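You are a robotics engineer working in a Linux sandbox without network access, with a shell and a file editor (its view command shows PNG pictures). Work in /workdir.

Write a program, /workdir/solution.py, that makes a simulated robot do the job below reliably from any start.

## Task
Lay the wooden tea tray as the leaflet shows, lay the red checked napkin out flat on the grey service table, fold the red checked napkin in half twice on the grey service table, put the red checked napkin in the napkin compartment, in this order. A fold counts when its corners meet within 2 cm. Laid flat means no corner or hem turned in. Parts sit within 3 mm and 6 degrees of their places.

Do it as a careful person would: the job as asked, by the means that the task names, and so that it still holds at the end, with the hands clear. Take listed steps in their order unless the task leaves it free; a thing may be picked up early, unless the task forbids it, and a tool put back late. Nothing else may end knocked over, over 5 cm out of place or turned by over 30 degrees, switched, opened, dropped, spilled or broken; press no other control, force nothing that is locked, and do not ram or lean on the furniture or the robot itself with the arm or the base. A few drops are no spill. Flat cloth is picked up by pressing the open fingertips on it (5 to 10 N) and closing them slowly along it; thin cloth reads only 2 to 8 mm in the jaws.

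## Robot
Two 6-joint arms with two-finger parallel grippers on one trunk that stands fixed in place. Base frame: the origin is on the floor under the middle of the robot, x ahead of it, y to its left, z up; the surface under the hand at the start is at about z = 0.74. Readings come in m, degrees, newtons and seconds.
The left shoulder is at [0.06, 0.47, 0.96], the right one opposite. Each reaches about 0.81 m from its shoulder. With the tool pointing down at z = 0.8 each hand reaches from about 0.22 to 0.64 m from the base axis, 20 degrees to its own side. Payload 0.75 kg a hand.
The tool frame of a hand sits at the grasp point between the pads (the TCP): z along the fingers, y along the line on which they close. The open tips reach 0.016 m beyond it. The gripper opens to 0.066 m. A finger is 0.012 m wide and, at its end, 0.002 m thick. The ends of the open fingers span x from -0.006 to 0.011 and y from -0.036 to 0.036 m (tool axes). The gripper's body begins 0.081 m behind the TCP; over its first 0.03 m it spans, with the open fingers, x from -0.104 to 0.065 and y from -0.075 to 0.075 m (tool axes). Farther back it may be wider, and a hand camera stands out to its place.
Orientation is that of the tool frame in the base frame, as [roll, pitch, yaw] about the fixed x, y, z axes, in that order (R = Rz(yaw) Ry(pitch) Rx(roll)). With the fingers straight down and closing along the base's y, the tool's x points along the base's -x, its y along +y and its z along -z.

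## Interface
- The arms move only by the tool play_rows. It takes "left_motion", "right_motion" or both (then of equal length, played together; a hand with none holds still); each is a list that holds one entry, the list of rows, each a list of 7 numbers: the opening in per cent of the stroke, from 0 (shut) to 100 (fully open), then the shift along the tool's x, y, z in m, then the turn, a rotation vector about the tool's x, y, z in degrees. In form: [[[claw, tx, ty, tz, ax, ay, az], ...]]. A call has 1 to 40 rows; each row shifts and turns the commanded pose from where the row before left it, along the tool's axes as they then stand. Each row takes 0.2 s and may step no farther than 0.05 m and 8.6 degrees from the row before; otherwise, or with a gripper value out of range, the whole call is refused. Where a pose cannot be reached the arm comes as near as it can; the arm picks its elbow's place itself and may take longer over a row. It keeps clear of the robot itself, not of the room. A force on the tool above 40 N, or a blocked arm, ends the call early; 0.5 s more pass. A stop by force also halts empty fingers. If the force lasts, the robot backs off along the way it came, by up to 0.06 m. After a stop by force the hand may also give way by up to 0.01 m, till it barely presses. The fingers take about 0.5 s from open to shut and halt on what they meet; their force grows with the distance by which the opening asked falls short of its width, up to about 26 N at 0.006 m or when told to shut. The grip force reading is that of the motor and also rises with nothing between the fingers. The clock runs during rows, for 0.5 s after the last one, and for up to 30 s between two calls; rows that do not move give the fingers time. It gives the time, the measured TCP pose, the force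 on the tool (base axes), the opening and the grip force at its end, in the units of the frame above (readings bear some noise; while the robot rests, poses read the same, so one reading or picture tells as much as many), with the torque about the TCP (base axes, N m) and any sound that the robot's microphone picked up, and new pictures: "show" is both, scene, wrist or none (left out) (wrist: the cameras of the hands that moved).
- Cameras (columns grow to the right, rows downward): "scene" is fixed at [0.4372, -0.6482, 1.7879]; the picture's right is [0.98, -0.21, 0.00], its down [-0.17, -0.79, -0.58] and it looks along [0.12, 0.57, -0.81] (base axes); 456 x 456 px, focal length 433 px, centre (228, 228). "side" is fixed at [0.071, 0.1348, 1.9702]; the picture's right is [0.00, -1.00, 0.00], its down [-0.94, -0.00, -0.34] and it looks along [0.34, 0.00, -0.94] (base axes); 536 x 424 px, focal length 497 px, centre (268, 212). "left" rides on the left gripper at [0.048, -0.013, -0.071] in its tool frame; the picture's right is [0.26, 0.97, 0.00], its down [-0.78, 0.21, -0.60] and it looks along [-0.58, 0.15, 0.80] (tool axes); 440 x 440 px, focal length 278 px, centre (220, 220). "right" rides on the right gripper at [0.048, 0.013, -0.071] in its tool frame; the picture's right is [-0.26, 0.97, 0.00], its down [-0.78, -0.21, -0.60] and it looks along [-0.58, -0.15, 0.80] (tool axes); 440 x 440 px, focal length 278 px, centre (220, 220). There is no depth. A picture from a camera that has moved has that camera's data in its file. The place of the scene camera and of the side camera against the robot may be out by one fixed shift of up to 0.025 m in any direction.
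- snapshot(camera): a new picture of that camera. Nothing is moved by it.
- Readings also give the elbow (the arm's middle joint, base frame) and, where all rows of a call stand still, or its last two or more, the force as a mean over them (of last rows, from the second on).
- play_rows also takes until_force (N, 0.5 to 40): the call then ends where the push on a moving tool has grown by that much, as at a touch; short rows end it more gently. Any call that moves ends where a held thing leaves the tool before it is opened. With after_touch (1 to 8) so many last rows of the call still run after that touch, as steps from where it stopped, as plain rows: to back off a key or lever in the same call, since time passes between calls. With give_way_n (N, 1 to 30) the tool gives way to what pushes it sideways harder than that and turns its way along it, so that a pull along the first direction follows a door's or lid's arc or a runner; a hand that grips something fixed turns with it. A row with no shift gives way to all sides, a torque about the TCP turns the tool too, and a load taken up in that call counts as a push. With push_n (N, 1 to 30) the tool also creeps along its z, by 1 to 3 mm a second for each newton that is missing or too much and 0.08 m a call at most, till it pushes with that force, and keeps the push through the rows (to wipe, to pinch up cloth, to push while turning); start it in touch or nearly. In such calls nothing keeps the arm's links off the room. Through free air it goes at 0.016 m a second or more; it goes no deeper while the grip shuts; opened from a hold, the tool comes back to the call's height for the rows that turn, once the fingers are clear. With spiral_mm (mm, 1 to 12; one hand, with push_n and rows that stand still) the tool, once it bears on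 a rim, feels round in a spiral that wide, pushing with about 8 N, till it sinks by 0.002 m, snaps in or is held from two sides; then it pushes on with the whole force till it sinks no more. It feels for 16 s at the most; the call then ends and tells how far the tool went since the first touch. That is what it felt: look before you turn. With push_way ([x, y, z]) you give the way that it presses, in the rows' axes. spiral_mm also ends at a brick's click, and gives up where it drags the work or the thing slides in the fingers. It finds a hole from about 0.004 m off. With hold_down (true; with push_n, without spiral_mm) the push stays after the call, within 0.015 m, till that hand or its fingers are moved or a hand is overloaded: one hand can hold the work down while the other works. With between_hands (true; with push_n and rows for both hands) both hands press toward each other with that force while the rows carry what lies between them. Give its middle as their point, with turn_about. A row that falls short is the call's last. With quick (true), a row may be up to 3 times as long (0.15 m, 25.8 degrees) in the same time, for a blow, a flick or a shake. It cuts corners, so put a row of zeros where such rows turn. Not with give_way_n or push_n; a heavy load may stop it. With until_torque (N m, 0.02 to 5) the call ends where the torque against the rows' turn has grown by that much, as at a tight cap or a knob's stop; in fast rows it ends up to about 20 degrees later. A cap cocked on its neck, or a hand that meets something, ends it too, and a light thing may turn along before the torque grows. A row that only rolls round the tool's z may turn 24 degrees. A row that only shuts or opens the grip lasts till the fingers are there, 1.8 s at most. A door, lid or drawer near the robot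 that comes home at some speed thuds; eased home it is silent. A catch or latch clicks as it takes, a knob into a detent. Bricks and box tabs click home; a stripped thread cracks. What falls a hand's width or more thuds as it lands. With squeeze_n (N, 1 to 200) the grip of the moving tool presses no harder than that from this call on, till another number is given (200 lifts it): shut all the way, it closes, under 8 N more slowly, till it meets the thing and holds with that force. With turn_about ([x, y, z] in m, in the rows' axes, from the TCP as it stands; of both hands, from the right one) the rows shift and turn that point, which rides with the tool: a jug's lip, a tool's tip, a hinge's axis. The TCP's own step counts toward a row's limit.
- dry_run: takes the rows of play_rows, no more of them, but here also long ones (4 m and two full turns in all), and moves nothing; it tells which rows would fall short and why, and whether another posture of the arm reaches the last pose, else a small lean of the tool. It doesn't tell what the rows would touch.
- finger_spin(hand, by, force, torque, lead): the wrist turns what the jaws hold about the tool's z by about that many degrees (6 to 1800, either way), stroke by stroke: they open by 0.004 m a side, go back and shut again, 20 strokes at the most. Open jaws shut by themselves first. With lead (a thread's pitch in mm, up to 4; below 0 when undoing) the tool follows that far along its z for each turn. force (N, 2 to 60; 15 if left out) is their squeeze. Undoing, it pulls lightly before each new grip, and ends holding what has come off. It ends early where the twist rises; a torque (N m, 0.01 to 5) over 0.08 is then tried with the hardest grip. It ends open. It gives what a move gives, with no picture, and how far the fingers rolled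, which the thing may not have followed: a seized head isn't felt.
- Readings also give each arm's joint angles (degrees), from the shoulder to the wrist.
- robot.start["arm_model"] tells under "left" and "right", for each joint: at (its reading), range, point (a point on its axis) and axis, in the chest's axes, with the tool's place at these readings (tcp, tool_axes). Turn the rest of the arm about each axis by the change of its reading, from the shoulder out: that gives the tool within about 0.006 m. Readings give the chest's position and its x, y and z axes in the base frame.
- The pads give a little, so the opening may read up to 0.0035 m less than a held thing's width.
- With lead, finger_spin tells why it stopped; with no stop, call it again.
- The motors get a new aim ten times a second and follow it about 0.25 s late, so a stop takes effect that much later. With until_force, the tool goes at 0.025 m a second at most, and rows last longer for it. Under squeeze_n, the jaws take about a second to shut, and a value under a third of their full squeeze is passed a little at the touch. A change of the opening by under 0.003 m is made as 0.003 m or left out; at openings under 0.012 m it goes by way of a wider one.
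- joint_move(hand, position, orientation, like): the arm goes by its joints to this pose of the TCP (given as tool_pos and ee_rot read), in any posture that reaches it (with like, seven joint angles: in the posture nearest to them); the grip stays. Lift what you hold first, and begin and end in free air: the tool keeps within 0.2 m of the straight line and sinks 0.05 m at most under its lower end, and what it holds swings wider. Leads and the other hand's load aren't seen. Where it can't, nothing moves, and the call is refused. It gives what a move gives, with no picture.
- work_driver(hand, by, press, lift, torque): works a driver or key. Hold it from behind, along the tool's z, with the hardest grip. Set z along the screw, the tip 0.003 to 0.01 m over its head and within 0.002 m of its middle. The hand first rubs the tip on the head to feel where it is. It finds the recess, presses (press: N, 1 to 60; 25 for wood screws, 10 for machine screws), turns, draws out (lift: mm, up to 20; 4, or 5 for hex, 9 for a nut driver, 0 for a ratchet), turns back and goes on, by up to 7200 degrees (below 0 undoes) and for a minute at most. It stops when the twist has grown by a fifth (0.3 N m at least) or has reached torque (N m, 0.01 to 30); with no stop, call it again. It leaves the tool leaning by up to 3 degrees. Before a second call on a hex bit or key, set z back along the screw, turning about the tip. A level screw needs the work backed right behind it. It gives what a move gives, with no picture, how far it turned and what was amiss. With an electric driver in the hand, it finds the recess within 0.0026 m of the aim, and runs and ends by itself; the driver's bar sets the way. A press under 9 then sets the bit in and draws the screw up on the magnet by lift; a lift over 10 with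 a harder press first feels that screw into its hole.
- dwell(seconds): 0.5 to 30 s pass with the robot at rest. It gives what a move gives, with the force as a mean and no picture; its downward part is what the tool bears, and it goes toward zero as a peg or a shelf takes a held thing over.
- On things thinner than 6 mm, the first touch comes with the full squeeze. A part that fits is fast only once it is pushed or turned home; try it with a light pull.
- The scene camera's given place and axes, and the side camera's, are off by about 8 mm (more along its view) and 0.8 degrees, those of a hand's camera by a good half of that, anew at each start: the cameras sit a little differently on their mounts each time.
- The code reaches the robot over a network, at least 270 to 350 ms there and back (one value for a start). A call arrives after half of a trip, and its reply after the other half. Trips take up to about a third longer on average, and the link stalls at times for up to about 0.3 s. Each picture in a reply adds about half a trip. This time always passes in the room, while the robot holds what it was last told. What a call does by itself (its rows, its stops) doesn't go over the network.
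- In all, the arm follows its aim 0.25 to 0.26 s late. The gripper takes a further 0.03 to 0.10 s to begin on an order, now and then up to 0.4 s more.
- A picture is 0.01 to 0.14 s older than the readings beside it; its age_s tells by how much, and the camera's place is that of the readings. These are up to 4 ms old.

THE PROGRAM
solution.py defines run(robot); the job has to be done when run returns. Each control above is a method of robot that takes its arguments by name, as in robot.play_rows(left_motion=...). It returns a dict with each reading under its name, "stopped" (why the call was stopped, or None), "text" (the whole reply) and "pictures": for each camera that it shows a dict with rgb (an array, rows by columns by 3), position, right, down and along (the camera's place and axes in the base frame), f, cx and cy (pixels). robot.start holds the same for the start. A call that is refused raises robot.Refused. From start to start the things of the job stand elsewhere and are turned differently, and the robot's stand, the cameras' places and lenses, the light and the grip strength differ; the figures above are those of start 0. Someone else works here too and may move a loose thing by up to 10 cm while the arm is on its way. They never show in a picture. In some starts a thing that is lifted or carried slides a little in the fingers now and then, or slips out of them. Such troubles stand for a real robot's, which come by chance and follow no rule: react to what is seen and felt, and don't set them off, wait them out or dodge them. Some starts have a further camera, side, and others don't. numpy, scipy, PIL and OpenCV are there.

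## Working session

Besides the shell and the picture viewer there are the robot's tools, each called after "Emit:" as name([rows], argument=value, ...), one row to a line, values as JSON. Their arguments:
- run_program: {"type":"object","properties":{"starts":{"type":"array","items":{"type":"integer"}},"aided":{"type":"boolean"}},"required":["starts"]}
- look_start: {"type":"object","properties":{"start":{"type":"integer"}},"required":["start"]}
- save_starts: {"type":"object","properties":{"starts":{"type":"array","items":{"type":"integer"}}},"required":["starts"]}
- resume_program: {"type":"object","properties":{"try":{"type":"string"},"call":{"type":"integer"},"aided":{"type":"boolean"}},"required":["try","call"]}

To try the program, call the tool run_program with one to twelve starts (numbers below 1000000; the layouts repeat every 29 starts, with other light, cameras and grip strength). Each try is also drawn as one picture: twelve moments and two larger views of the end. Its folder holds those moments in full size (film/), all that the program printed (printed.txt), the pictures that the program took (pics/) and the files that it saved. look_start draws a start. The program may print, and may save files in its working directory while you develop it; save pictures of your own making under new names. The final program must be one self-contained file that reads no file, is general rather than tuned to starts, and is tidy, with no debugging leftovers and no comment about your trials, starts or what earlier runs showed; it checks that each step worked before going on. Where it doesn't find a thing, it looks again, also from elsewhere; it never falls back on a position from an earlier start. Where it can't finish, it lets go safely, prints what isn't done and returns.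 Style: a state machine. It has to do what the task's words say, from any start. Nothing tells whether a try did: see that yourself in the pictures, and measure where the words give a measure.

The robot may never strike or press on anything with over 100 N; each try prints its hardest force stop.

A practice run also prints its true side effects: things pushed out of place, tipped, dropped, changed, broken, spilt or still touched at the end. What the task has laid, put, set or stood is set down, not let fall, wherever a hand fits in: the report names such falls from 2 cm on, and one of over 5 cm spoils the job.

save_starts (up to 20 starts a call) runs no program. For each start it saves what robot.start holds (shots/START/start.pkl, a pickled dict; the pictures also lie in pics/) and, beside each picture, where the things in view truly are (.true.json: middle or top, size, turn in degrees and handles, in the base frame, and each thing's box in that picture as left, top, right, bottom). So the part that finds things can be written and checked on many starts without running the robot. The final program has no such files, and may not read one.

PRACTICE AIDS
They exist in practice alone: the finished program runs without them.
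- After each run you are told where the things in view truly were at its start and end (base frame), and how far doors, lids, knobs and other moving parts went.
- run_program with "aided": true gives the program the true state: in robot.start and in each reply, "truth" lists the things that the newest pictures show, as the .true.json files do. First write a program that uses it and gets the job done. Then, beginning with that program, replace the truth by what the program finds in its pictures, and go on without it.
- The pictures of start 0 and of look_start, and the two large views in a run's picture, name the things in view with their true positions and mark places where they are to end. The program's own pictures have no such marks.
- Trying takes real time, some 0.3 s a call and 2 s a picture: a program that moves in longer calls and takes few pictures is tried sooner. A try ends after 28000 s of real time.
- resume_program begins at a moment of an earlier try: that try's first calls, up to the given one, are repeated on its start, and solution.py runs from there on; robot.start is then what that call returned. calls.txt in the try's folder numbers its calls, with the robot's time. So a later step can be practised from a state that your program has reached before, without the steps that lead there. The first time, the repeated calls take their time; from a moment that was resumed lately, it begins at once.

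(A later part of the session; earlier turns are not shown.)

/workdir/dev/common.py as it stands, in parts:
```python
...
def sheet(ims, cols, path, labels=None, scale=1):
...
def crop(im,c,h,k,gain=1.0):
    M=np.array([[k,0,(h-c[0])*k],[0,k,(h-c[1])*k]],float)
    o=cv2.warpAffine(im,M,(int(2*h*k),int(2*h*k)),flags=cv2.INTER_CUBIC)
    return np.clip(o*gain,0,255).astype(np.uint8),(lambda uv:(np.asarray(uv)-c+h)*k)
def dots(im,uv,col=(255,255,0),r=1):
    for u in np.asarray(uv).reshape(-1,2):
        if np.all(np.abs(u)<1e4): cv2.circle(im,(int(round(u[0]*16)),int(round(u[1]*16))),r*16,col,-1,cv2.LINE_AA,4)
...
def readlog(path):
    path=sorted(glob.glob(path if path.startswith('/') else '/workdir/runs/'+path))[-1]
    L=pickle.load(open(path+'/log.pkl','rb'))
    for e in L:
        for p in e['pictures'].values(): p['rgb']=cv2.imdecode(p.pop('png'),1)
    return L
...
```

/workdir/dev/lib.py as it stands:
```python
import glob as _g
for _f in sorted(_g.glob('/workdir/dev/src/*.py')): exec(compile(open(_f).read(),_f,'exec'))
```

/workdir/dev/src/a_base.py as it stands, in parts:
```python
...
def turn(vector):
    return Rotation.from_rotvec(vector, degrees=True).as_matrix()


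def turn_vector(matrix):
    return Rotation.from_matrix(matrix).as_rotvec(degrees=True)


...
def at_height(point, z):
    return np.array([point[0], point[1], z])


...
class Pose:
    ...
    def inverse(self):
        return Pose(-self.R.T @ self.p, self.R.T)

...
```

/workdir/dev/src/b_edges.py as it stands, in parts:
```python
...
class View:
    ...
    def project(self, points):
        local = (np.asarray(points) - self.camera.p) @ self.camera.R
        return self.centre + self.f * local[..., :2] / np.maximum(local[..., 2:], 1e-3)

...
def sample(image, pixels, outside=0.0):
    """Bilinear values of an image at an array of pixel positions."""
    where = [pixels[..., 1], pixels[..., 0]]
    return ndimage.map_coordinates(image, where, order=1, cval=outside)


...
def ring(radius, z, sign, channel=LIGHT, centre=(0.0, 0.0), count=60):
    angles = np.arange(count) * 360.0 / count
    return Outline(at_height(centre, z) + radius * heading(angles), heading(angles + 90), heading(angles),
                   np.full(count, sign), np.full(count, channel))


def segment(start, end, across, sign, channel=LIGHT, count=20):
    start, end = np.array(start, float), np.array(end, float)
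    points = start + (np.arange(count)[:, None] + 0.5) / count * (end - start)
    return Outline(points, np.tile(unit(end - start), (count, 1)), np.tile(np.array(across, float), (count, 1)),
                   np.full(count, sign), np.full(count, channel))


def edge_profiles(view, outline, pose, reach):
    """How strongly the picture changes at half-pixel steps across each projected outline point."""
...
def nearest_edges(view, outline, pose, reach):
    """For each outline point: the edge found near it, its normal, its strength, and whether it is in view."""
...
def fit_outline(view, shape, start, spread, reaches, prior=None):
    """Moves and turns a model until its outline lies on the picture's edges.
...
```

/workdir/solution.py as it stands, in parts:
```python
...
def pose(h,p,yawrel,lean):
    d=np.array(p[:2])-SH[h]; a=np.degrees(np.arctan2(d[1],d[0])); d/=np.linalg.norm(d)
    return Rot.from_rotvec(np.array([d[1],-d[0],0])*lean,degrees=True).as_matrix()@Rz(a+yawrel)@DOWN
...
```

```bash
cd /workdir/dev; cat > src/c_fingers.py <<'E'


# ---------------------------------------------------------------- the hand as its camera sees it

FULL_OPENING = 0.066
TIP = np.array([0.003, 0.0, 0.015])     # middle between the finger ends, in the tool frame


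def finger_outline(opening):
    """The straight silhouette edges near both finger ends, in the tool frame."""
    parts = []
    for side in (1, -1):
        def at(x, y, z):
            return x, side * (opening / 2 + y), z
        parts += [segment(at(0.0085, 0.0025, 0.014), at(0.0146, 0.0155, -0.016), (1, 0, 0), 1, count=20),
                  segment(at(-0.00185, 0.0001, 0.014), at(-0.01615, 0.004, -0.026), (0, -side, 0), 1, count=24),
                  segment(at(0.007, 0.0, 0.0151), at(-0.001, 0.0, 0.01495), (0, -side, 0), 1, count=8)]
    return sum(parts[1:], parts[0])


def hide_fingers(view, tool, opening):
    """Marks the parts of a hand camera's picture that the fingers cover."""
    mask = np.zeros(view.clear.shape, np.uint8)
    tip = [(0.0083, 0.0, 0.015), (0.0083, 0.0022, 0.015), (-0.0016, 0.0, 0.015), (-0.0016, 0.0022, 0.015)]
    shank = [(0.0185, 0.024, -0.035), (0.0185, 0.0, -0.035), (-0.025, 0.0065, -0.051), (-0.025, 0.03, -0.051)]
    root = [(0.0185, 0.0, -0.029), (0.0185, 0.06, -0.029), (0.02, 0.0, -0.06), (-0.03, 0.008, -0.075),
            (-0.03, 0.06, -0.075), (0.02, 0.06, -0.06)]
    for side in (1, -1):
        for corners in (tip + shank, root):
            points = (np.array(corners) + [0, opening / 2, 0]) * [1, side, 1]
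            hull = cv2.convexHull(np.round(view.project(tool(points))).astype(np.int32))
            cv2.fillConvexPoly(mask, hull, 1)
    view.clear = 1 - cv2.dilate(mask, np.ones((5, 5), np.uint8)).astype(np.float32)


def locate_camera(picture, given_mount, opening):
    """The true place of a hand camera in the tool frame, from where it sees the fingers."""
    view, outline, still = View(picture, given_mount), finger_outline(opening), Pose(np.zeros(3))
    smooth = cv2.GaussianBlur(view.channels[LIGHT], (0, 0), 1.5)
    normal = edge_profiles(view, outline, still, 1)[1]
    shifts = np.stack(np.meshgrid(*[np.arange(-0.012, 0.0121, 0.001)] * 3), -1).reshape(-1, 1, 3)
    pixels = view.project(outline.points + shifts)
    rise = np.clip(sample(smooth, pixels + normal) - sample(smooth, pixels - normal), -0.1, 0.1).sum(1)
    fit = fit_outline(view, lambda _: outline, Pose(shifts[np.argmax(rise), 0]),
                      [0.004] * 3 + [0.4] * 3, (6, 4, 2, 2), still)
    return fit.pose.inverse() @ given_mount, fit.support
E
cat >> common.py <<'E'
from scipy.spatial.transform import Rotation as _Rot
def views(L,lib,h):
    """calibrated views of a log: [(entry, View, tool)]"""
    Pose,View=lib['Pose'],lib['View']
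    tool=lambda e:Pose(np.array(e[h+'_tool_pos']),_Rot.from_euler('xyz',e[h+'_ee_rot'],degrees=True).as_matrix())
    es=[e for e in L if h in e['pictures']]
    best=None
    for e in [e for e in es if e[h+'_grip_width']>.0655][:4]:
        m=tool(e).inverse()@View(e['pictures'][h]).camera; m.R=_Rot.from_matrix(m.R).as_matrix()
        r=lib['locate_camera'](e['pictures'][h],m,0.066)
        if best is None or r[1]>best[1]: best=r
    out=[]
    for e in es:
        v=View(e['pictures'][h],tool(e)@best[0]); lib['hide_fingers'](v,tool(e),e[h+'_grip_width']); out.append((e,v,tool(e)))
    return out
def truths(L):
    T={}
    for e in L:
        for t in e.get('truth',[]): T[t['name']]=t
        e['T']=dict(T)
    for e in L: e['T']={**T,**e['T']}
def draw(v,pts,k=1,gain=1.3,c=None,h=220,mask=False):
    im=v.rgb.copy()
    if mask: im[...,2]=np.where(v.clear<.5,np.maximum(im[...,2],90),im[...,2])
    im,T=crop(im,np.array([220,220]) if c is None else c,h,k,gain)
    for P,col in zip(pts,[(255,255,0),(0,255,255),(255,0,255),(0,255,0)]*5): dots(im,T(v.project(P)),col)
    return im
E
cat > tray_ba.py <<'E'
from common import *
from lib import *
def model(g,pose,cam):
    eye=pose.inverse()(cam)
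    o=ring(g[2],g[6],-1,GREEN,g[0:2],60)+ring(g[5],g[6],-1,GREEN,g[3:5],40)
    for ax,half,other in((0,.176,.123),(1,.123,.176)):
        for s in(1,-1):
            n=np.eye(3)[ax]*s; t=np.eye(3)[1-ax]; z=0 if eye@n>half else .026
            o=o+segment(n*half-t*other+z*UP,n*half+t*other+z*UP,n,-1,WARM,30)
    return o
g=np.array([.103,-.035,.044,.103,.075,.029,.007])
data=[]
for d in sorted(glob.glob('../runs/006_*')):
    L=readlog(os.path.abspath(d)); truths(L)
    for e,v,tool in views(L,globals(),'right')[1:]:
        P0=Pose(at_height(e['T']['wooden tea tray']['centre'],.74))
        f=fit_outline(v,lambda p:model(g,p,v.camera.p),P0,[.01]*3+[3]*3,[20,14,9,6,4,3],P0)
        data.append([d[-2:],e,v,tool,P0,f.pose])
for it,reach in enumerate([6,4,3,2,2]):
    H=np.eye(7)*1e3; b=np.zeros(7)
    for D in data:
        _,e,v,tool,P0,P=D
        f=fit_outline(v,lambda p:model(g,p,v.camera.p),P,[.02]*3+[5]*3,[reach,reach],P0); D[5]=P=f.pose; D[1]['f']=f
        E,N,S,V=nearest_edges(v,model(g,P,v.camera.p),P,reach)
        res=lambda g,x:np.sum((v.project(Pose(P.p+x[:3],turn(x[3:])@P.R)(model(g,P,v.camera.p).points))-E)*N,1)
        x=np.zeros(6); r=res(g,x); W=(S>.06)/(1+(r/(reach/3))**2)**2
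        Jg=np.stack([(res(g+d,x)-r)/1e-5 for d in np.eye(7)*1e-5],1); Jx=np.stack([(res(g,x+d)-r)/1e-5 for d in np.eye(6)*1e-5],1)
        A=np.linalg.inv((Jx.T*W)@Jx+np.diag(1/np.array([.02]*3+[5]*3)**2)); B=(Jx.T*W)@Jg; c=(Jx.T*W)@r
        H+=(Jg.T*W)@Jg-B.T@A@B; b+=(Jg.T*W)@r-B.T@A@c
    g=g-np.linalg.solve(H,b); print((g*1000).round(2))
np.set_printoptions(precision=1)
for s,e,v,tool,P0,P in data:
    true=P0@P.inverse()@tool
    if s in('40','41','53'): print(s,'sup %.2f'%e['f'].support,'dp',(true.p-tool.p)*1000,'dR',turn_vector(true.R@tool.R.T),'q',e['right_joint angles'])
    e['err']=np.r_[(true.p-tool.p)*1000,turn_vector(true.R@tool.R.T)]
for s in sorted({d[0] for d in data}):
    X=np.array([d[1]['err'] for d in data if d[0]==s]); print(s,np.median(X,0),X.std(0))
sheet([draw(D[2],[D[5](model(g,D[5],D[2].camera.p).points)],mask=True) for D in data[:36:3]],4,'../view/a.png')
E
time python3 tray_ba.py
```

```text
[102.95 -35.74  45.75 102.96  74.13  30.84   8.09]
[102.93 -35.82  45.9  102.9   74.15  30.95   8.21]
[102.93 -35.82  45.91 102.9   74.16  30.96   8.22]
[102.94 -35.82  45.91 102.9   74.16  30.96   8.22]
[102.94 -35.82  45.91 102.9   74.16  30.96   8.21]
40 sup 0.28 dp [-2.  34.6 -4.8] dR [-5.4 -2.2 -0.5] q [26.6, -8.4, 0.0, 102.6, 5.9, 96.2, 26.7]
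40 sup 1.00 dp [ 4.7 -4.3  0.3] dR [-4.8 -1.1  0.3] q [30.3, -5.3, 0.0, 112.2, 1.0, 72.4, 29.9]
40 sup 1.00 dp [ 4.3 -2.4 -0.2] dR [-4.4 -0.9  1.3] q [30.9, 6.6, 0.0, 112.7, 0.7, 60.4, 5.8]
40 sup 1.00 dp [ 3.1  0.  -0.1] dR [-4.1  0.1  1.6] q [23.4, -4.2, 0.0, 130.2, 1.6, 43.3, -28.0]
40 sup 1.00 dp [ 4.1 -0.6 -0.8] dR [-3.7 -0.4  1.8] q [29.5, -4.3, 0.0, 130.1, -1.4, 43.2, 15.6]
40 sup 1.00 dp [ 4.3 -2.2 -0.1] dR [-4.2 -1.2  1.2] q [33.7, 11.5, 0.0, 105.9, 0.1, 61.2, 38.0]
40 sup 1.00 dp [ 2.8  0.1 -0.7] dR [-3.9 -0.3  1.9] q [26.9, 13.0, 0.0, 115.1, 0.3, 46.2, 15.7]
40 sup 1.00 dp [ 4.  -2.2 -0.8] dR [-4.5 -1.   1.1] q [30.5, 10.1, 0.0, 106.5, 0.1, 62.2, 57.1]
40 sup 1.00 dp [ 2.8  2.9 -1. ] dR [-3.6  0.2  2.2] q [26.3, 9.4, 0.0, 123.9, -1.8, 34.0, 32.7]
40 sup 1.00 dp [ 2.2  0.  -0.3] dR [-4.1  0.4  1.9] q [17.9, 5.4, 0.0, 122.4, 2.0, 46.1, -38.5]
40 sup 1.00 dp [ 4.8 -2.6 -0.4] dR [-4.4 -0.8  1.3] q [30.6, 2.9, 0.0, 116.7, 0.4, 58.9, 19.8]
40 sup 1.00 dp [ 4.5 -1.9 -0.1] dR [-4.  -1.1  1.3] q [35.0, 9.3, 0.0, 110.1, -0.5, 56.5, 47.2]
40 sup 1.00 dp [ 3.1 -1.2 -0.7] dR [-4.1 -0.4  1.8] q [25.5, 15.3, 0.0, 110.6, 0.6, 53.8, -14.5]
40 sup 1.00 dp [ 4.   0.2 -0.7] dR [-3.9 -0.9  1.5] q [34.2, 9.5, 0.0, 113.2, -2.7, 47.4, 68.1]
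40 sup 1.00 dp [ 3.3 -1.8 -0.6] dR [-4.5 -0.7  1.4] q [27.0, 10.8, 0.0, 110.0, 1.1, 59.0, -9.3]
41 sup 1.00 dp [ 3.1 -7.  -0.9] dR [-4.6 -1.1  0.3] q [26.0, -8.3, 0.0, 102.5, 6.0, 96.3, 26.2]
41 sup 1.00 dp [ 4.1 -4.1  0.3] dR [-4.1 -1.5  0.9] q [37.4, 0.2, 0.0, 105.7, 0.9, 73.6, 37.3]
41 sup 1.00 dp [ 4.  -2.3  0.1] dR [-3.9 -1.2  1.8] q [37.3, 11.3, 0.0, 106.0, 0.7, 62.5, 12.2]
41 sup 1.00 dp [ 2.5  2.3 -0.7] dR [-3.4 -0.1  2.6] q [31.6, 7.6, 0.0, 124.5, -1.5, 34.5, 24.7]
41 sup 1.00 dp [ 3.4 -1.6 -0.4] dR [-3.7 -1.   2.1] q [33.7, 11.0, 0.0, 110.5, 0.5, 55.0, 13.8]
41 sup 1.00 dp [ 3.5 -1.3 -0.4] dR [-3.8 -0.8  2. ] q [32.8, 7.1, 0.0, 114.4, 0.5, 54.1, -6.7]
41 sup 1.00 dp [ 1.8  2.3 -0.5] dR [-3.3  0.1  2.8] q [28.1, 6.3, 0.0, 127.4, 0.6, 33.4, -7.5]
41 sup 1.00 dp [ 3.4  0.7 -0.5] dR [-3.3 -1.1  2.2] q [41.9, 7.5, 0.0, 117.5, -3.5, 41.2, 58.2]
41 sup 1.00 dp [ 1.   2.1 -1.4] dR [-3.3  0.1  2.7] q [26.6, 14.1, 0.0, 118.0, 2.5, 35.8, -45.0]
41 sup 1.00 dp [ 2.9 -1.3 -0.2] dR [-3.9 -1.1  1.9] q [35.5, 25.6, 0.0, 92.5, 0.6, 61.8, 66.6]
41 sup 1.00 dp [ 4.   0.4 -0.4] dR [-3.4 -1.2  2.1] q [42.4, 6.2, 0.0, 117.0, -3.0, 45.5, 51.2]
41 sup 1.00 dp [ 2.1 -1.2 -0.1] dR [-3.9 -0.   2.3] q [21.5, 15.9, 0.0, 109.9, 1.1, 54.0, -43.1]
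41 sup 1.00 dp [ 1.4  2.1 -0.8] dR [-3.1 -0.3  2.9] q [34.5, 14.7, 0.0, 118.8, -1.0, 33.1, 18.6]
41 sup 1.00 dp [ 2.6  2.1 -0.7] dR [-3.3 -0.5  2.5] q [34.6, 10.0, 0.0, 120.1, -2.9, 36.5, 43.9]
41 sup 1.00 dp [ 2.5  1.2 -0.8] dR [-3.3 -0.3  2.6] q [31.2, 10.1, 0.0, 120.4, -1.0, 37.4, 23.0]
53 sup 1.00 dp [ 0.2  1.8 -0.8] dR [ 0.2 -0.7 -0.3] q [26.2, -7.7, 0.0, 101.6, 5.7, 96.6, 26.2]
53 sup 1.00 dp [ 0.2  1.3 -0. ] dR [ 0.4 -0.6 -0.2] q [30.5, -4.3, 0.0, 111.1, 0.7, 72.6, 30.5]
53 sup 1.00 dp [0.3 0.8 0.5] dR [ 0.5 -0.4 -0. ] q [30.7, 7.1, 0.0, 111.9, 0.6, 61.0, 5.6]
53 sup 1.00 dp [0.9 1.8 1.3] dR [ 0.1 -0.1 -0.1] q [20.3, 1.3, 0.0, 123.8, 1.1, 48.3, -22.6]
53 sup 1.00 dp [0.2 1.2 0.4] dR [ 0.4 -0.5  0. ] q [25.4, 9.0, 0.0, 113.0, 0.8, 55.9, -19.0]
53 sup 1.00 dp [0.4 1.4 0.5] dR [ 0.6 -0.4 -0. ] q [32.5, 12.1, 0.0, 112.5, -0.2, 50.3, 48.9]
53 sup 1.00 dp [0.5 1.4 0.5] dR [ 0.1 -0.3 -0.1] q [20.9, 2.5, 0.0, 118.8, 0.8, 55.8, -25.9]
53 sup 1.00 dp [0.4 2.  0.9] dR [ 0.5 -0.3 -0. ] q [38.0, 1.2, 0.0, 122.2, -4.8, 42.7, 61.1]
53 sup 1.00 dp [ 0.3  1.6 -0.3] dR [ 0.5 -0.6 -0. ] q [37.9, 11.7, 0.0, 102.9, -0.2, 63.0, 58.3]
53 sup 1.00 dp [ 0.4  0.9 -0.5] dR [ 0.3 -0.4 -0. ] q [22.2, 13.2, 0.0, 108.1, 0.7, 58.1, -44.4]
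53 sup 1.00 dp [0.7 1.1 0.3] dR [ 0.4 -0.3  0.1] q [22.7, 11.5, 0.0, 121.3, 1.5, 38.0, -37.6]
53 sup 0.99 dp [0.6 2.2 1.2] dR [ 0.2 -0.2 -0.1] q [22.6, -2.8, 0.0, 131.2, 1.3, 40.7, -21.1]
53 sup 1.00 dp [0.6 1.2 0.5] dR [ 0.6 -0.2  0.1] q [27.7, 13.5, 0.0, 122.1, 0.5, 33.5, -12.3]
53 sup 1.00 dp [0.6 1.4 0.9] dR [ 0.4 -0.2  0.1] q [23.2, 10.4, 0.0, 127.3, 1.3, 29.1, -21.4]
53 sup 1.00 dp [ 0.7  1.8 -0.1] dR [ 0.3 -0.4 -0.1] q [29.8, -1.6, 0.0, 123.2, -0.6, 54.5, 13.4]
40 [ 4.  -1.2 -0.6 -4.1 -0.8  1.4] [1.6 9.1 1.1 0.4 0.6 0.6]
41 [ 2.9  0.4 -0.5 -3.4 -0.8  2.2] [0.9 2.6 0.4 0.4 0.5 0.7]
44 [ 1.2  2.5 -0.4 -1.4 -1.6  2.7] [0.4 0.8 0.7 0.2 0.2 0.3]
47 [ 0.7  0.7 -0.3 -1.6 -0.4  0.8] [0.3 0.7 0.4 0.2 0.2 0.2]
49 [ 0.9 -1.8 -0.1 -1.   1.1 -0.9] [0.9 1.1 0.6 0.2 0.3 0.1]
53 [ 0.4  1.4  0.5  0.4 -0.4 -0. ] [0.2 0.4 0.6 0.2 0.2 0.1]
55 [ 0.3 -1.5  0.1  0.2  1.   0.8] [1.4 0.7 0.3 0.2 0.2 0.2]
61 [ 0.8 -2.1 -0.4 -1.9  1.7  2.7] [0.8 1.4 0.5 0.2 0.4 0.2]
real	0m14.496s
user	0m13.842s
sys	0m0.868s
```

View /workdir/view/a.png

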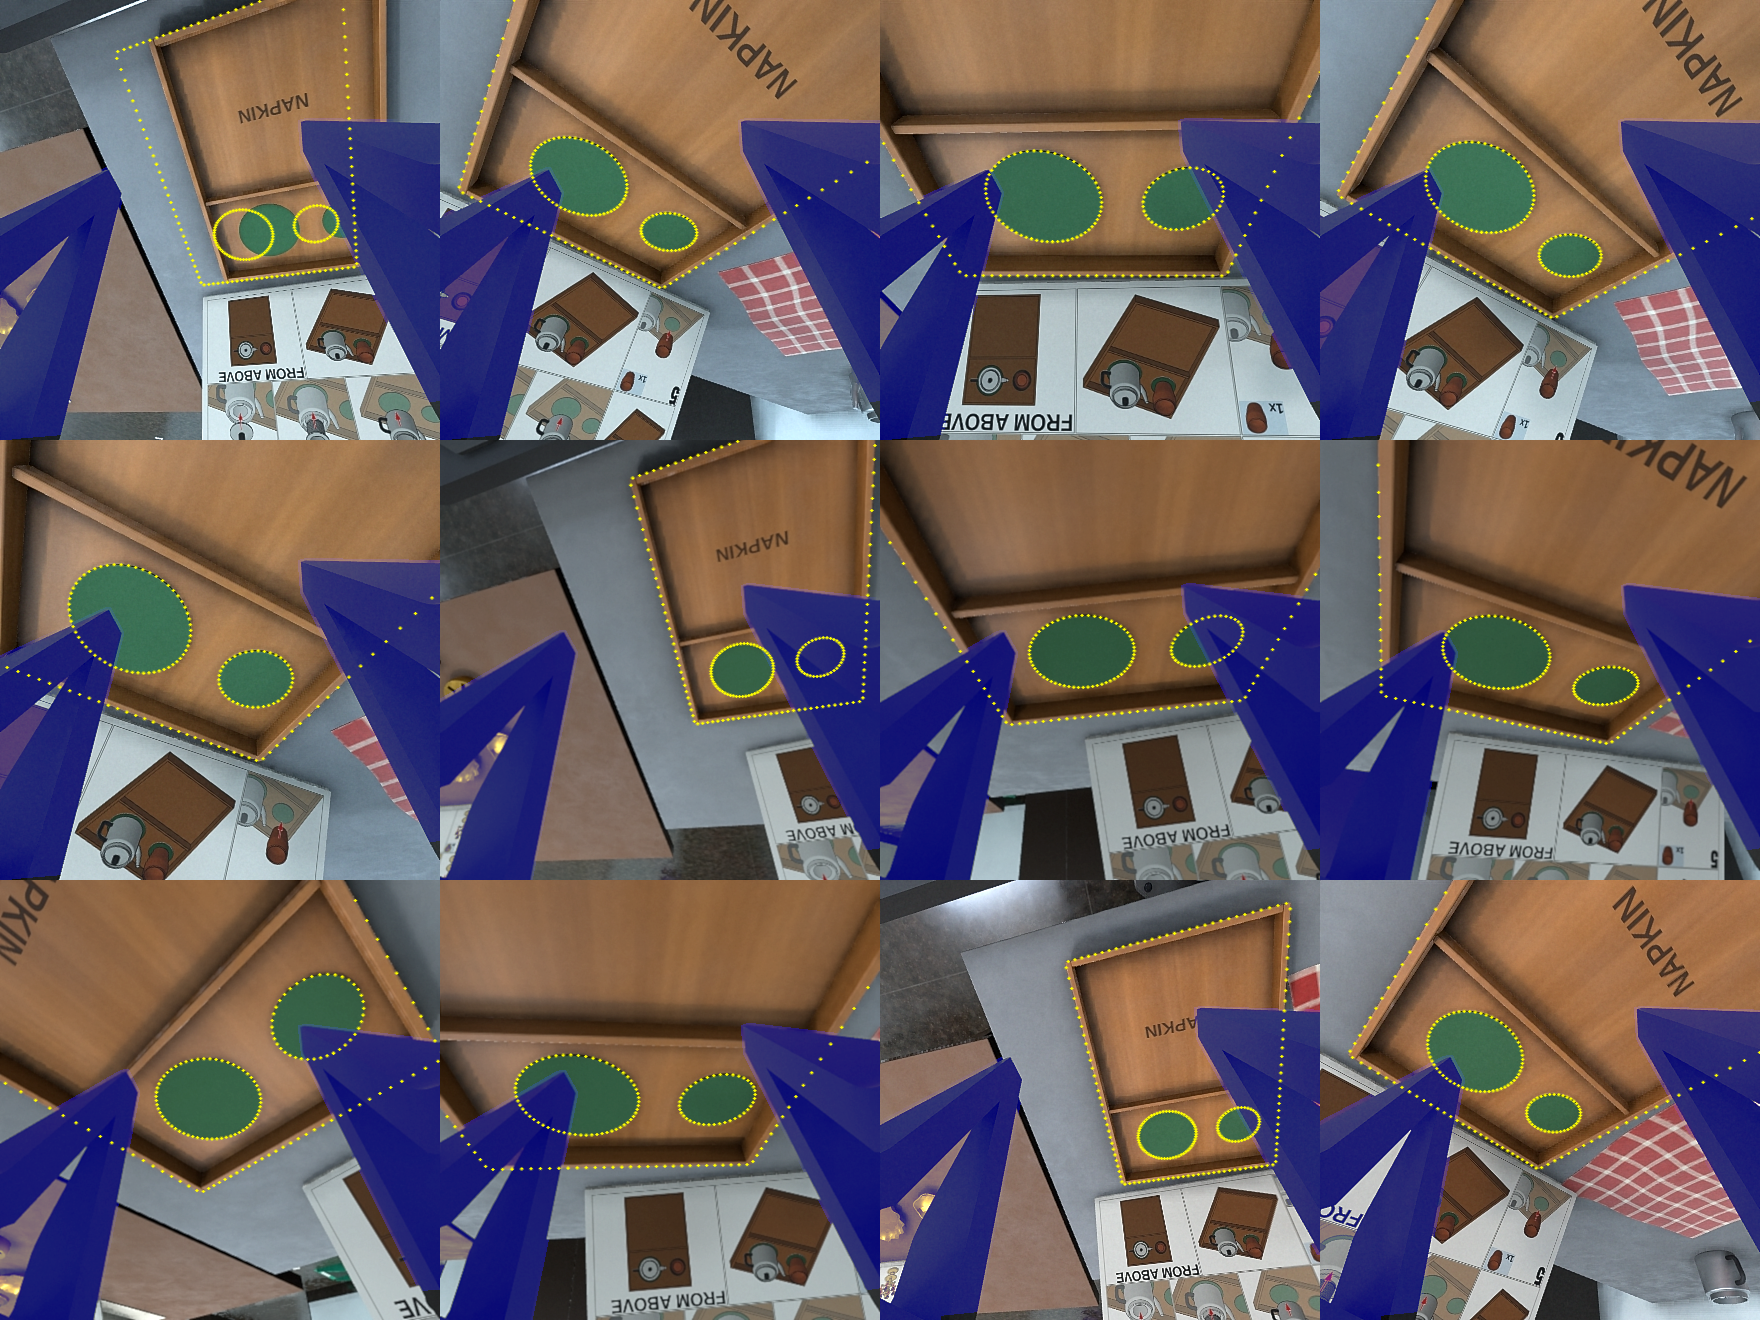

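```bash
cd /workdir; ls; ls dev dev/src runs; cat dev/src/a_base.py dev/src/b_edges.py dev/src/c_fingers.py
```

```text
dev
pics
runs
shots
solution.py
start0
view
dev:
__pycache__
common.py
fingers_ba.py
g.npy
harness.py
kin0.py
lib.py
mock.py
probe_base.py
src
tray_ba.py

dev/src:
a_base.py
b_edges.py
c_fingers.py

runs:
003_start0
004_start1
004_start21
004_start3
006_start40
006_start41
006_start44
006_start47
006_start49
006_start53
006_start55
006_start61
"""Lays the tea tray, folds the napkin twice and puts it in its compartment.

Lengths are in metres and angles in degrees, in the robot's base frame unless said otherwise.
"""
from dataclasses import dataclass, field

import cv2
import numpy as np
from scipy import ndimage
from scipy.spatial.transform import Rotation

HANDS = ("left", "right")
UP = np.array([0.0, 0.0, 1.0])
TABLE_Z = 0.74


class Trouble(Exception):
    """A step did not work out; the state machine decides what follows."""


# ---------------------------------------------------------------- geometry

def turn(vector):
    return Rotation.from_rotvec(vector, degrees=True).as_matrix()


def turn_vector(matrix):
    return Rotation.from_matrix(matrix).as_rotvec(degrees=True)


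def spin(angle):
    return turn(angle * UP)


def norm(vector):
    return float(np.linalg.norm(vector))


def unit(vector):
    return vector / np.maximum(np.linalg.norm(vector, axis=-1, keepdims=True), 1e-12)


def wrap(angle, period=360.0):
    return (angle + period / 2) % period - period / 2


def bearing(vector):
    return float(np.degrees(np.arctan2(vector[1], vector[0])))


def heading(angle):
    a = np.radians(angle)
    return np.stack([np.cos(a), np.sin(a), 0 * a], -1)


def at_height(point, z):
    return np.array([point[0], point[1], z])


def level(vector):
    return at_height(vector, 0.0)


def tilt_between(a, b):
    """The shortest turn that takes direction a to direction b, as a rotation vector."""
    axis = np.cross(a, b)
    return unit(axis) * np.degrees(np.arctan2(norm(axis), a @ b))


@dataclass
class Pose:
    p: np.ndarray
    R: np.ndarray = field(default_factory=lambda: np.eye(3))

    def __matmul__(self, other):
        return Pose(self.p + self.R @ other.p, self.R @ other.R)

    def __call__(self, points):
        return self.p + np.asarray(points) @ self.R.T

    def inverse(self):
        return Pose(-self.R.T @ self.p, self.R.T)

    def shifted(self, by):
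        return Pose(self.p + by, self.R)

    def raised(self, by):
        return self.shifted(by * UP)

    def turned(self, R, about):
        return Pose(about + R @ (self.p - about), R @ self.R)


# ---------------------------------------------------------------- pictures and edge models

LIGHT, GREEN, WARM = 0, 1, 2


class View:
    """A picture with the pose of its camera (x right, y down, z along the view)."""

    def __init__(self, picture, camera=None):
        axes = np.stack([picture[k] for k in ("right", "down", "along")], 1)
        self.camera = camera or Pose(np.array(picture["position"], float), axes)
        self.rgb = picture["rgb"]
        self.f = picture["f"]
        self.centre = np.array([picture["cx"], picture["cy"]]) - 0.5
        self.clear = np.ones(self.rgb.shape[:2], np.float32)
        r, g, b = np.moveaxis(cv2.GaussianBlur(self.rgb.astype(np.float32), (0, 0), 0.7), 2, 0)
        total = r + g + b
        scale = max(float(np.percentile(total, 70)), 60.0)
        self.channels = [total / scale, 3 * (g - r) / scale, 3 * (r - b) / scale]

    def project(self, points):
        local = (np.asarray(points) - self.camera.p) @ self.camera.R
        return self.centre + self.f * local[..., :2] / np.maximum(local[..., 2:], 1e-3)

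    def on_plane(self, pixels, z):
        flat = (np.asarray(pixels, float) - self.centre) / self.f
        rays = np.concatenate([flat, np.ones_like(flat[..., :1])], -1) @ self.camera.R.T
        return self.camera.p + rays * (z - self.camera.p[2]) / np.minimum(rays[..., 2:], -1e-3)

    def sees(self, points):
        return sample(self.clear, self.project(points)) > 0.99


def sample(image, pixels, outside=0.0):
    """Bilinear values of an image at an array of pixel positions."""
    where = [pixels[..., 1], pixels[..., 0]]
    return ndimage.map_coordinates(image, where, order=1, cval=outside)


@dataclass
class Outline:
    """Points on a thing's edges; a channel rises (sign 1), falls (-1) or does either (0) along `across`."""
    points: np.ndarray
    along: np.ndarray
    across: np.ndarray
    sign: np.ndarray
    channel: np.ndarray

    def __add__(self, other):
        return Outline(*(np.concatenate(pair) for pair in zip(vars(self).values(), vars(other).values())))

    def __getitem__(self, chosen):
        return Outline(*(values[chosen] for values in vars(self).values()))


def ring(radius, z, sign, channel=LIGHT, centre=(0.0, 0.0), count=60):
    angles = np.arange(count) * 360.0 / count
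    return Outline(at_height(centre, z) + radius * heading(angles), heading(angles + 90), heading(angles),
                   np.full(count, sign), np.full(count, channel))


def segment(start, end, across, sign, channel=LIGHT, count=20):
    start, end = np.array(start, float), np.array(end, float)
    points = start + (np.arange(count)[:, None] + 0.5) / count * (end - start)
    return Outline(points, np.tile(unit(end - start), (count, 1)), np.tile(np.array(across, float), (count, 1)),
                   np.full(count, sign), np.full(count, channel))


def edge_profiles(view, outline, pose, reach):
    """How strongly the picture changes at half-pixel steps across each projected outline point."""
    pixels = view.project(pose(outline.points))
    tangent = unit(view.project(pose(outline.points + 1e-4 * outline.along)) - pixels)
    normal = tangent[:, ::-1] * [1, -1]
    outward = view.project(pose(outline.points + 1e-4 * outline.across)) - pixels
    normal *= np.where(np.sum(normal * outward, 1) < 0, -1, 1)[:, None]
    steps = np.arange(-reach - 1.5, reach + 1.51, 0.5)
    grid = pixels[:, None] + steps[:, None] * normal[:, None]
    values = np.zeros(grid.shape[:2])
    for channel in np.unique(outline.channel):
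        rows = outline.channel == channel
        for side in (-1, 0, 1):
            values[rows] += sample(view.channels[channel], grid[rows] + side * tangent[rows, None]) / 3
    slope = values[:, 4:] - values[:, :-4]
    slope = np.where(outline.sign[:, None] == 0, np.abs(slope), slope * outline.sign[:, None])
    clear = ndimage.minimum_filter1d(sample(view.clear, grid), 7, axis=1)[:, 2:-2] > 0.99
    return pixels, normal, steps[2:-2], slope * clear, clear[:, clear.shape[1] // 2]


def nearest_edges(view, outline, pose, reach):
    """For each outline point: the edge found near it, its normal, its strength, and whether it is in view."""
    pixels, normal, steps, slope, visible = edge_profiles(view, outline, pose, reach)
    inner = slope[:, 1:-1]
    peaks = (inner >= slope[:, :-2]) & (inner > slope[:, 2:])
    appeal = peaks * np.sqrt(np.maximum(inner, 0)) * np.exp(-0.5 * (steps[1:-1] / (0.7 * reach)) ** 2)
    rows, best = np.arange(len(pixels)), np.argmax(appeal, 1) + 1
    before, peak, after = (slope[rows, best + k] for k in (-1, 0, 1))
    offset = steps[best] + 0.25 * np.clip((before - after) / np.minimum(before - 2 * peak + after, -1e-9), -1, 1)
    strength = np.where(appeal.max(1) > 0, peak, 0.0)
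    return pixels + offset[:, None] * normal, normal, strength, visible


@dataclass
class Fit:
    pose: Pose
    support: float
    seen: float


def fit_outline(view, shape, start, spread, reaches, prior=None):
    """Moves and turns a model until its outline lies on the picture's edges.

    shape(pose) gives the outline; spread holds the prior's widths (three shifts, three turns).
    """
    prior, pose = prior or start, start
    spread = np.maximum(np.array(spread, float), 1e-7)
    probe = np.array([1e-4] * 3 + [0.05] * 3)

    def varied(base, change):
        return Pose(base.p + change[:3], turn(change[3:]) @ base.R)

    for reach in reaches:
        outline = shape(pose)
        edges, normal, strength, visible = nearest_edges(view, outline, pose, reach)
        trust = np.clip(strength / 0.08, 0, 1) ** 2

        def misses(candidate):
            return np.sum((view.project(candidate(outline.points)) - edges) * normal, 1)

        now = misses(pose)
        slopes = np.stack([(misses(varied(pose, d)) - now) / d.sum() for d in np.diag(probe)], 1) * spread
        drift = np.r_[pose.p - prior.p, turn_vector(pose.R @ prior.R.T)] / spread
        change = np.zeros(6)
        for width in np.geomspace(reach, max(0.15 * reach, 0.45), 5):
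            weight = trust / (1 + ((now + slopes @ change) / width) ** 2) ** 2
            normal_matrix = (slopes.T * weight) @ slopes + np.eye(6)
            change = -np.linalg.solve(normal_matrix, (slopes.T * weight) @ now + drift)
        pose = varied(pose, change * spread)
    hits = (np.abs(misses(pose)) < 0.9) & (strength > 0.035) & visible
    return Fit(pose, hits.sum() / max(visible.sum(), 1), visible.mean())


# ---------------------------------------------------------------- the hand as its camera sees it

FULL_OPENING = 0.066
TIP = np.array([0.003, 0.0, 0.015])     # middle between the finger ends, in the tool frame


def finger_outline(opening):
    """The straight silhouette edges near both finger ends, in the tool frame."""
    parts = []
    for side in (1, -1):
        def at(x, y, z):
            return x, side * (opening / 2 + y), z
        parts += [segment(at(0.0085, 0.0025, 0.014), at(0.0146, 0.0155, -0.016), (1, 0, 0), 1, count=20),
                  segment(at(-0.00185, 0.0001, 0.014), at(-0.01615, 0.004, -0.026), (0, -side, 0), 1, count=24),
                  segment(at(0.007, 0.0, 0.0151), at(-0.001, 0.0, 0.01495), (0, -side, 0), 1, count=8)]
    return sum(parts[1:], parts[0])


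def hide_fingers(view, tool, opening):
    """Marks the parts of a hand camera's picture that the fingers cover."""
    mask = np.zeros(view.clear.shape, np.uint8)
    tip = [(0.0083, 0.0, 0.015), (0.0083, 0.0022, 0.015), (-0.0016, 0.0, 0.015), (-0.0016, 0.0022, 0.015)]
    shank = [(0.0185, 0.024, -0.035), (0.0185, 0.0, -0.035), (-0.025, 0.0065, -0.051), (-0.025, 0.03, -0.051)]
    root = [(0.0185, 0.0, -0.029), (0.0185, 0.06, -0.029), (0.02, 0.0, -0.06), (-0.03, 0.008, -0.075),
            (-0.03, 0.06, -0.075), (0.02, 0.06, -0.06)]
    for side in (1, -1):
        for corners in (tip + shank, root):
            points = (np.array(corners) + [0, opening / 2, 0]) * [1, side, 1]
            hull = cv2.convexHull(np.round(view.project(tool(points))).astype(np.int32))
            cv2.fillConvexPoly(mask, hull, 1)
    view.clear = 1 - cv2.dilate(mask, np.ones((5, 5), np.uint8)).astype(np.float32)


def locate_camera(picture, given_mount, opening):
    """The true place of a hand camera in the tool frame, from where it sees the fingers."""
    view, outline, still = View(picture, given_mount), finger_outline(opening), Pose(np.zeros(3))
    smooth = cv2.GaussianBlur(view.channels[LIGHT], (0, 0), 1.5)
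    normal = edge_profiles(view, outline, still, 1)[1]
    shifts = np.stack(np.meshgrid(*[np.arange(-0.012, 0.0121, 0.001)] * 3), -1).reshape(-1, 1, 3)
    pixels = view.project(outline.points + shifts)
    rise = np.clip(sample(smooth, pixels + normal) - sample(smooth, pixels - normal), -0.1, 0.1).sum(1)
    fit = fit_outline(view, lambda _: outline, Pose(shifts[np.argmax(rise), 0]),
                      [0.004] * 3 + [0.4] * 3, (6, 4, 2, 2), still)
    return fit.pose.inverse() @ given_mount, fit.support
```

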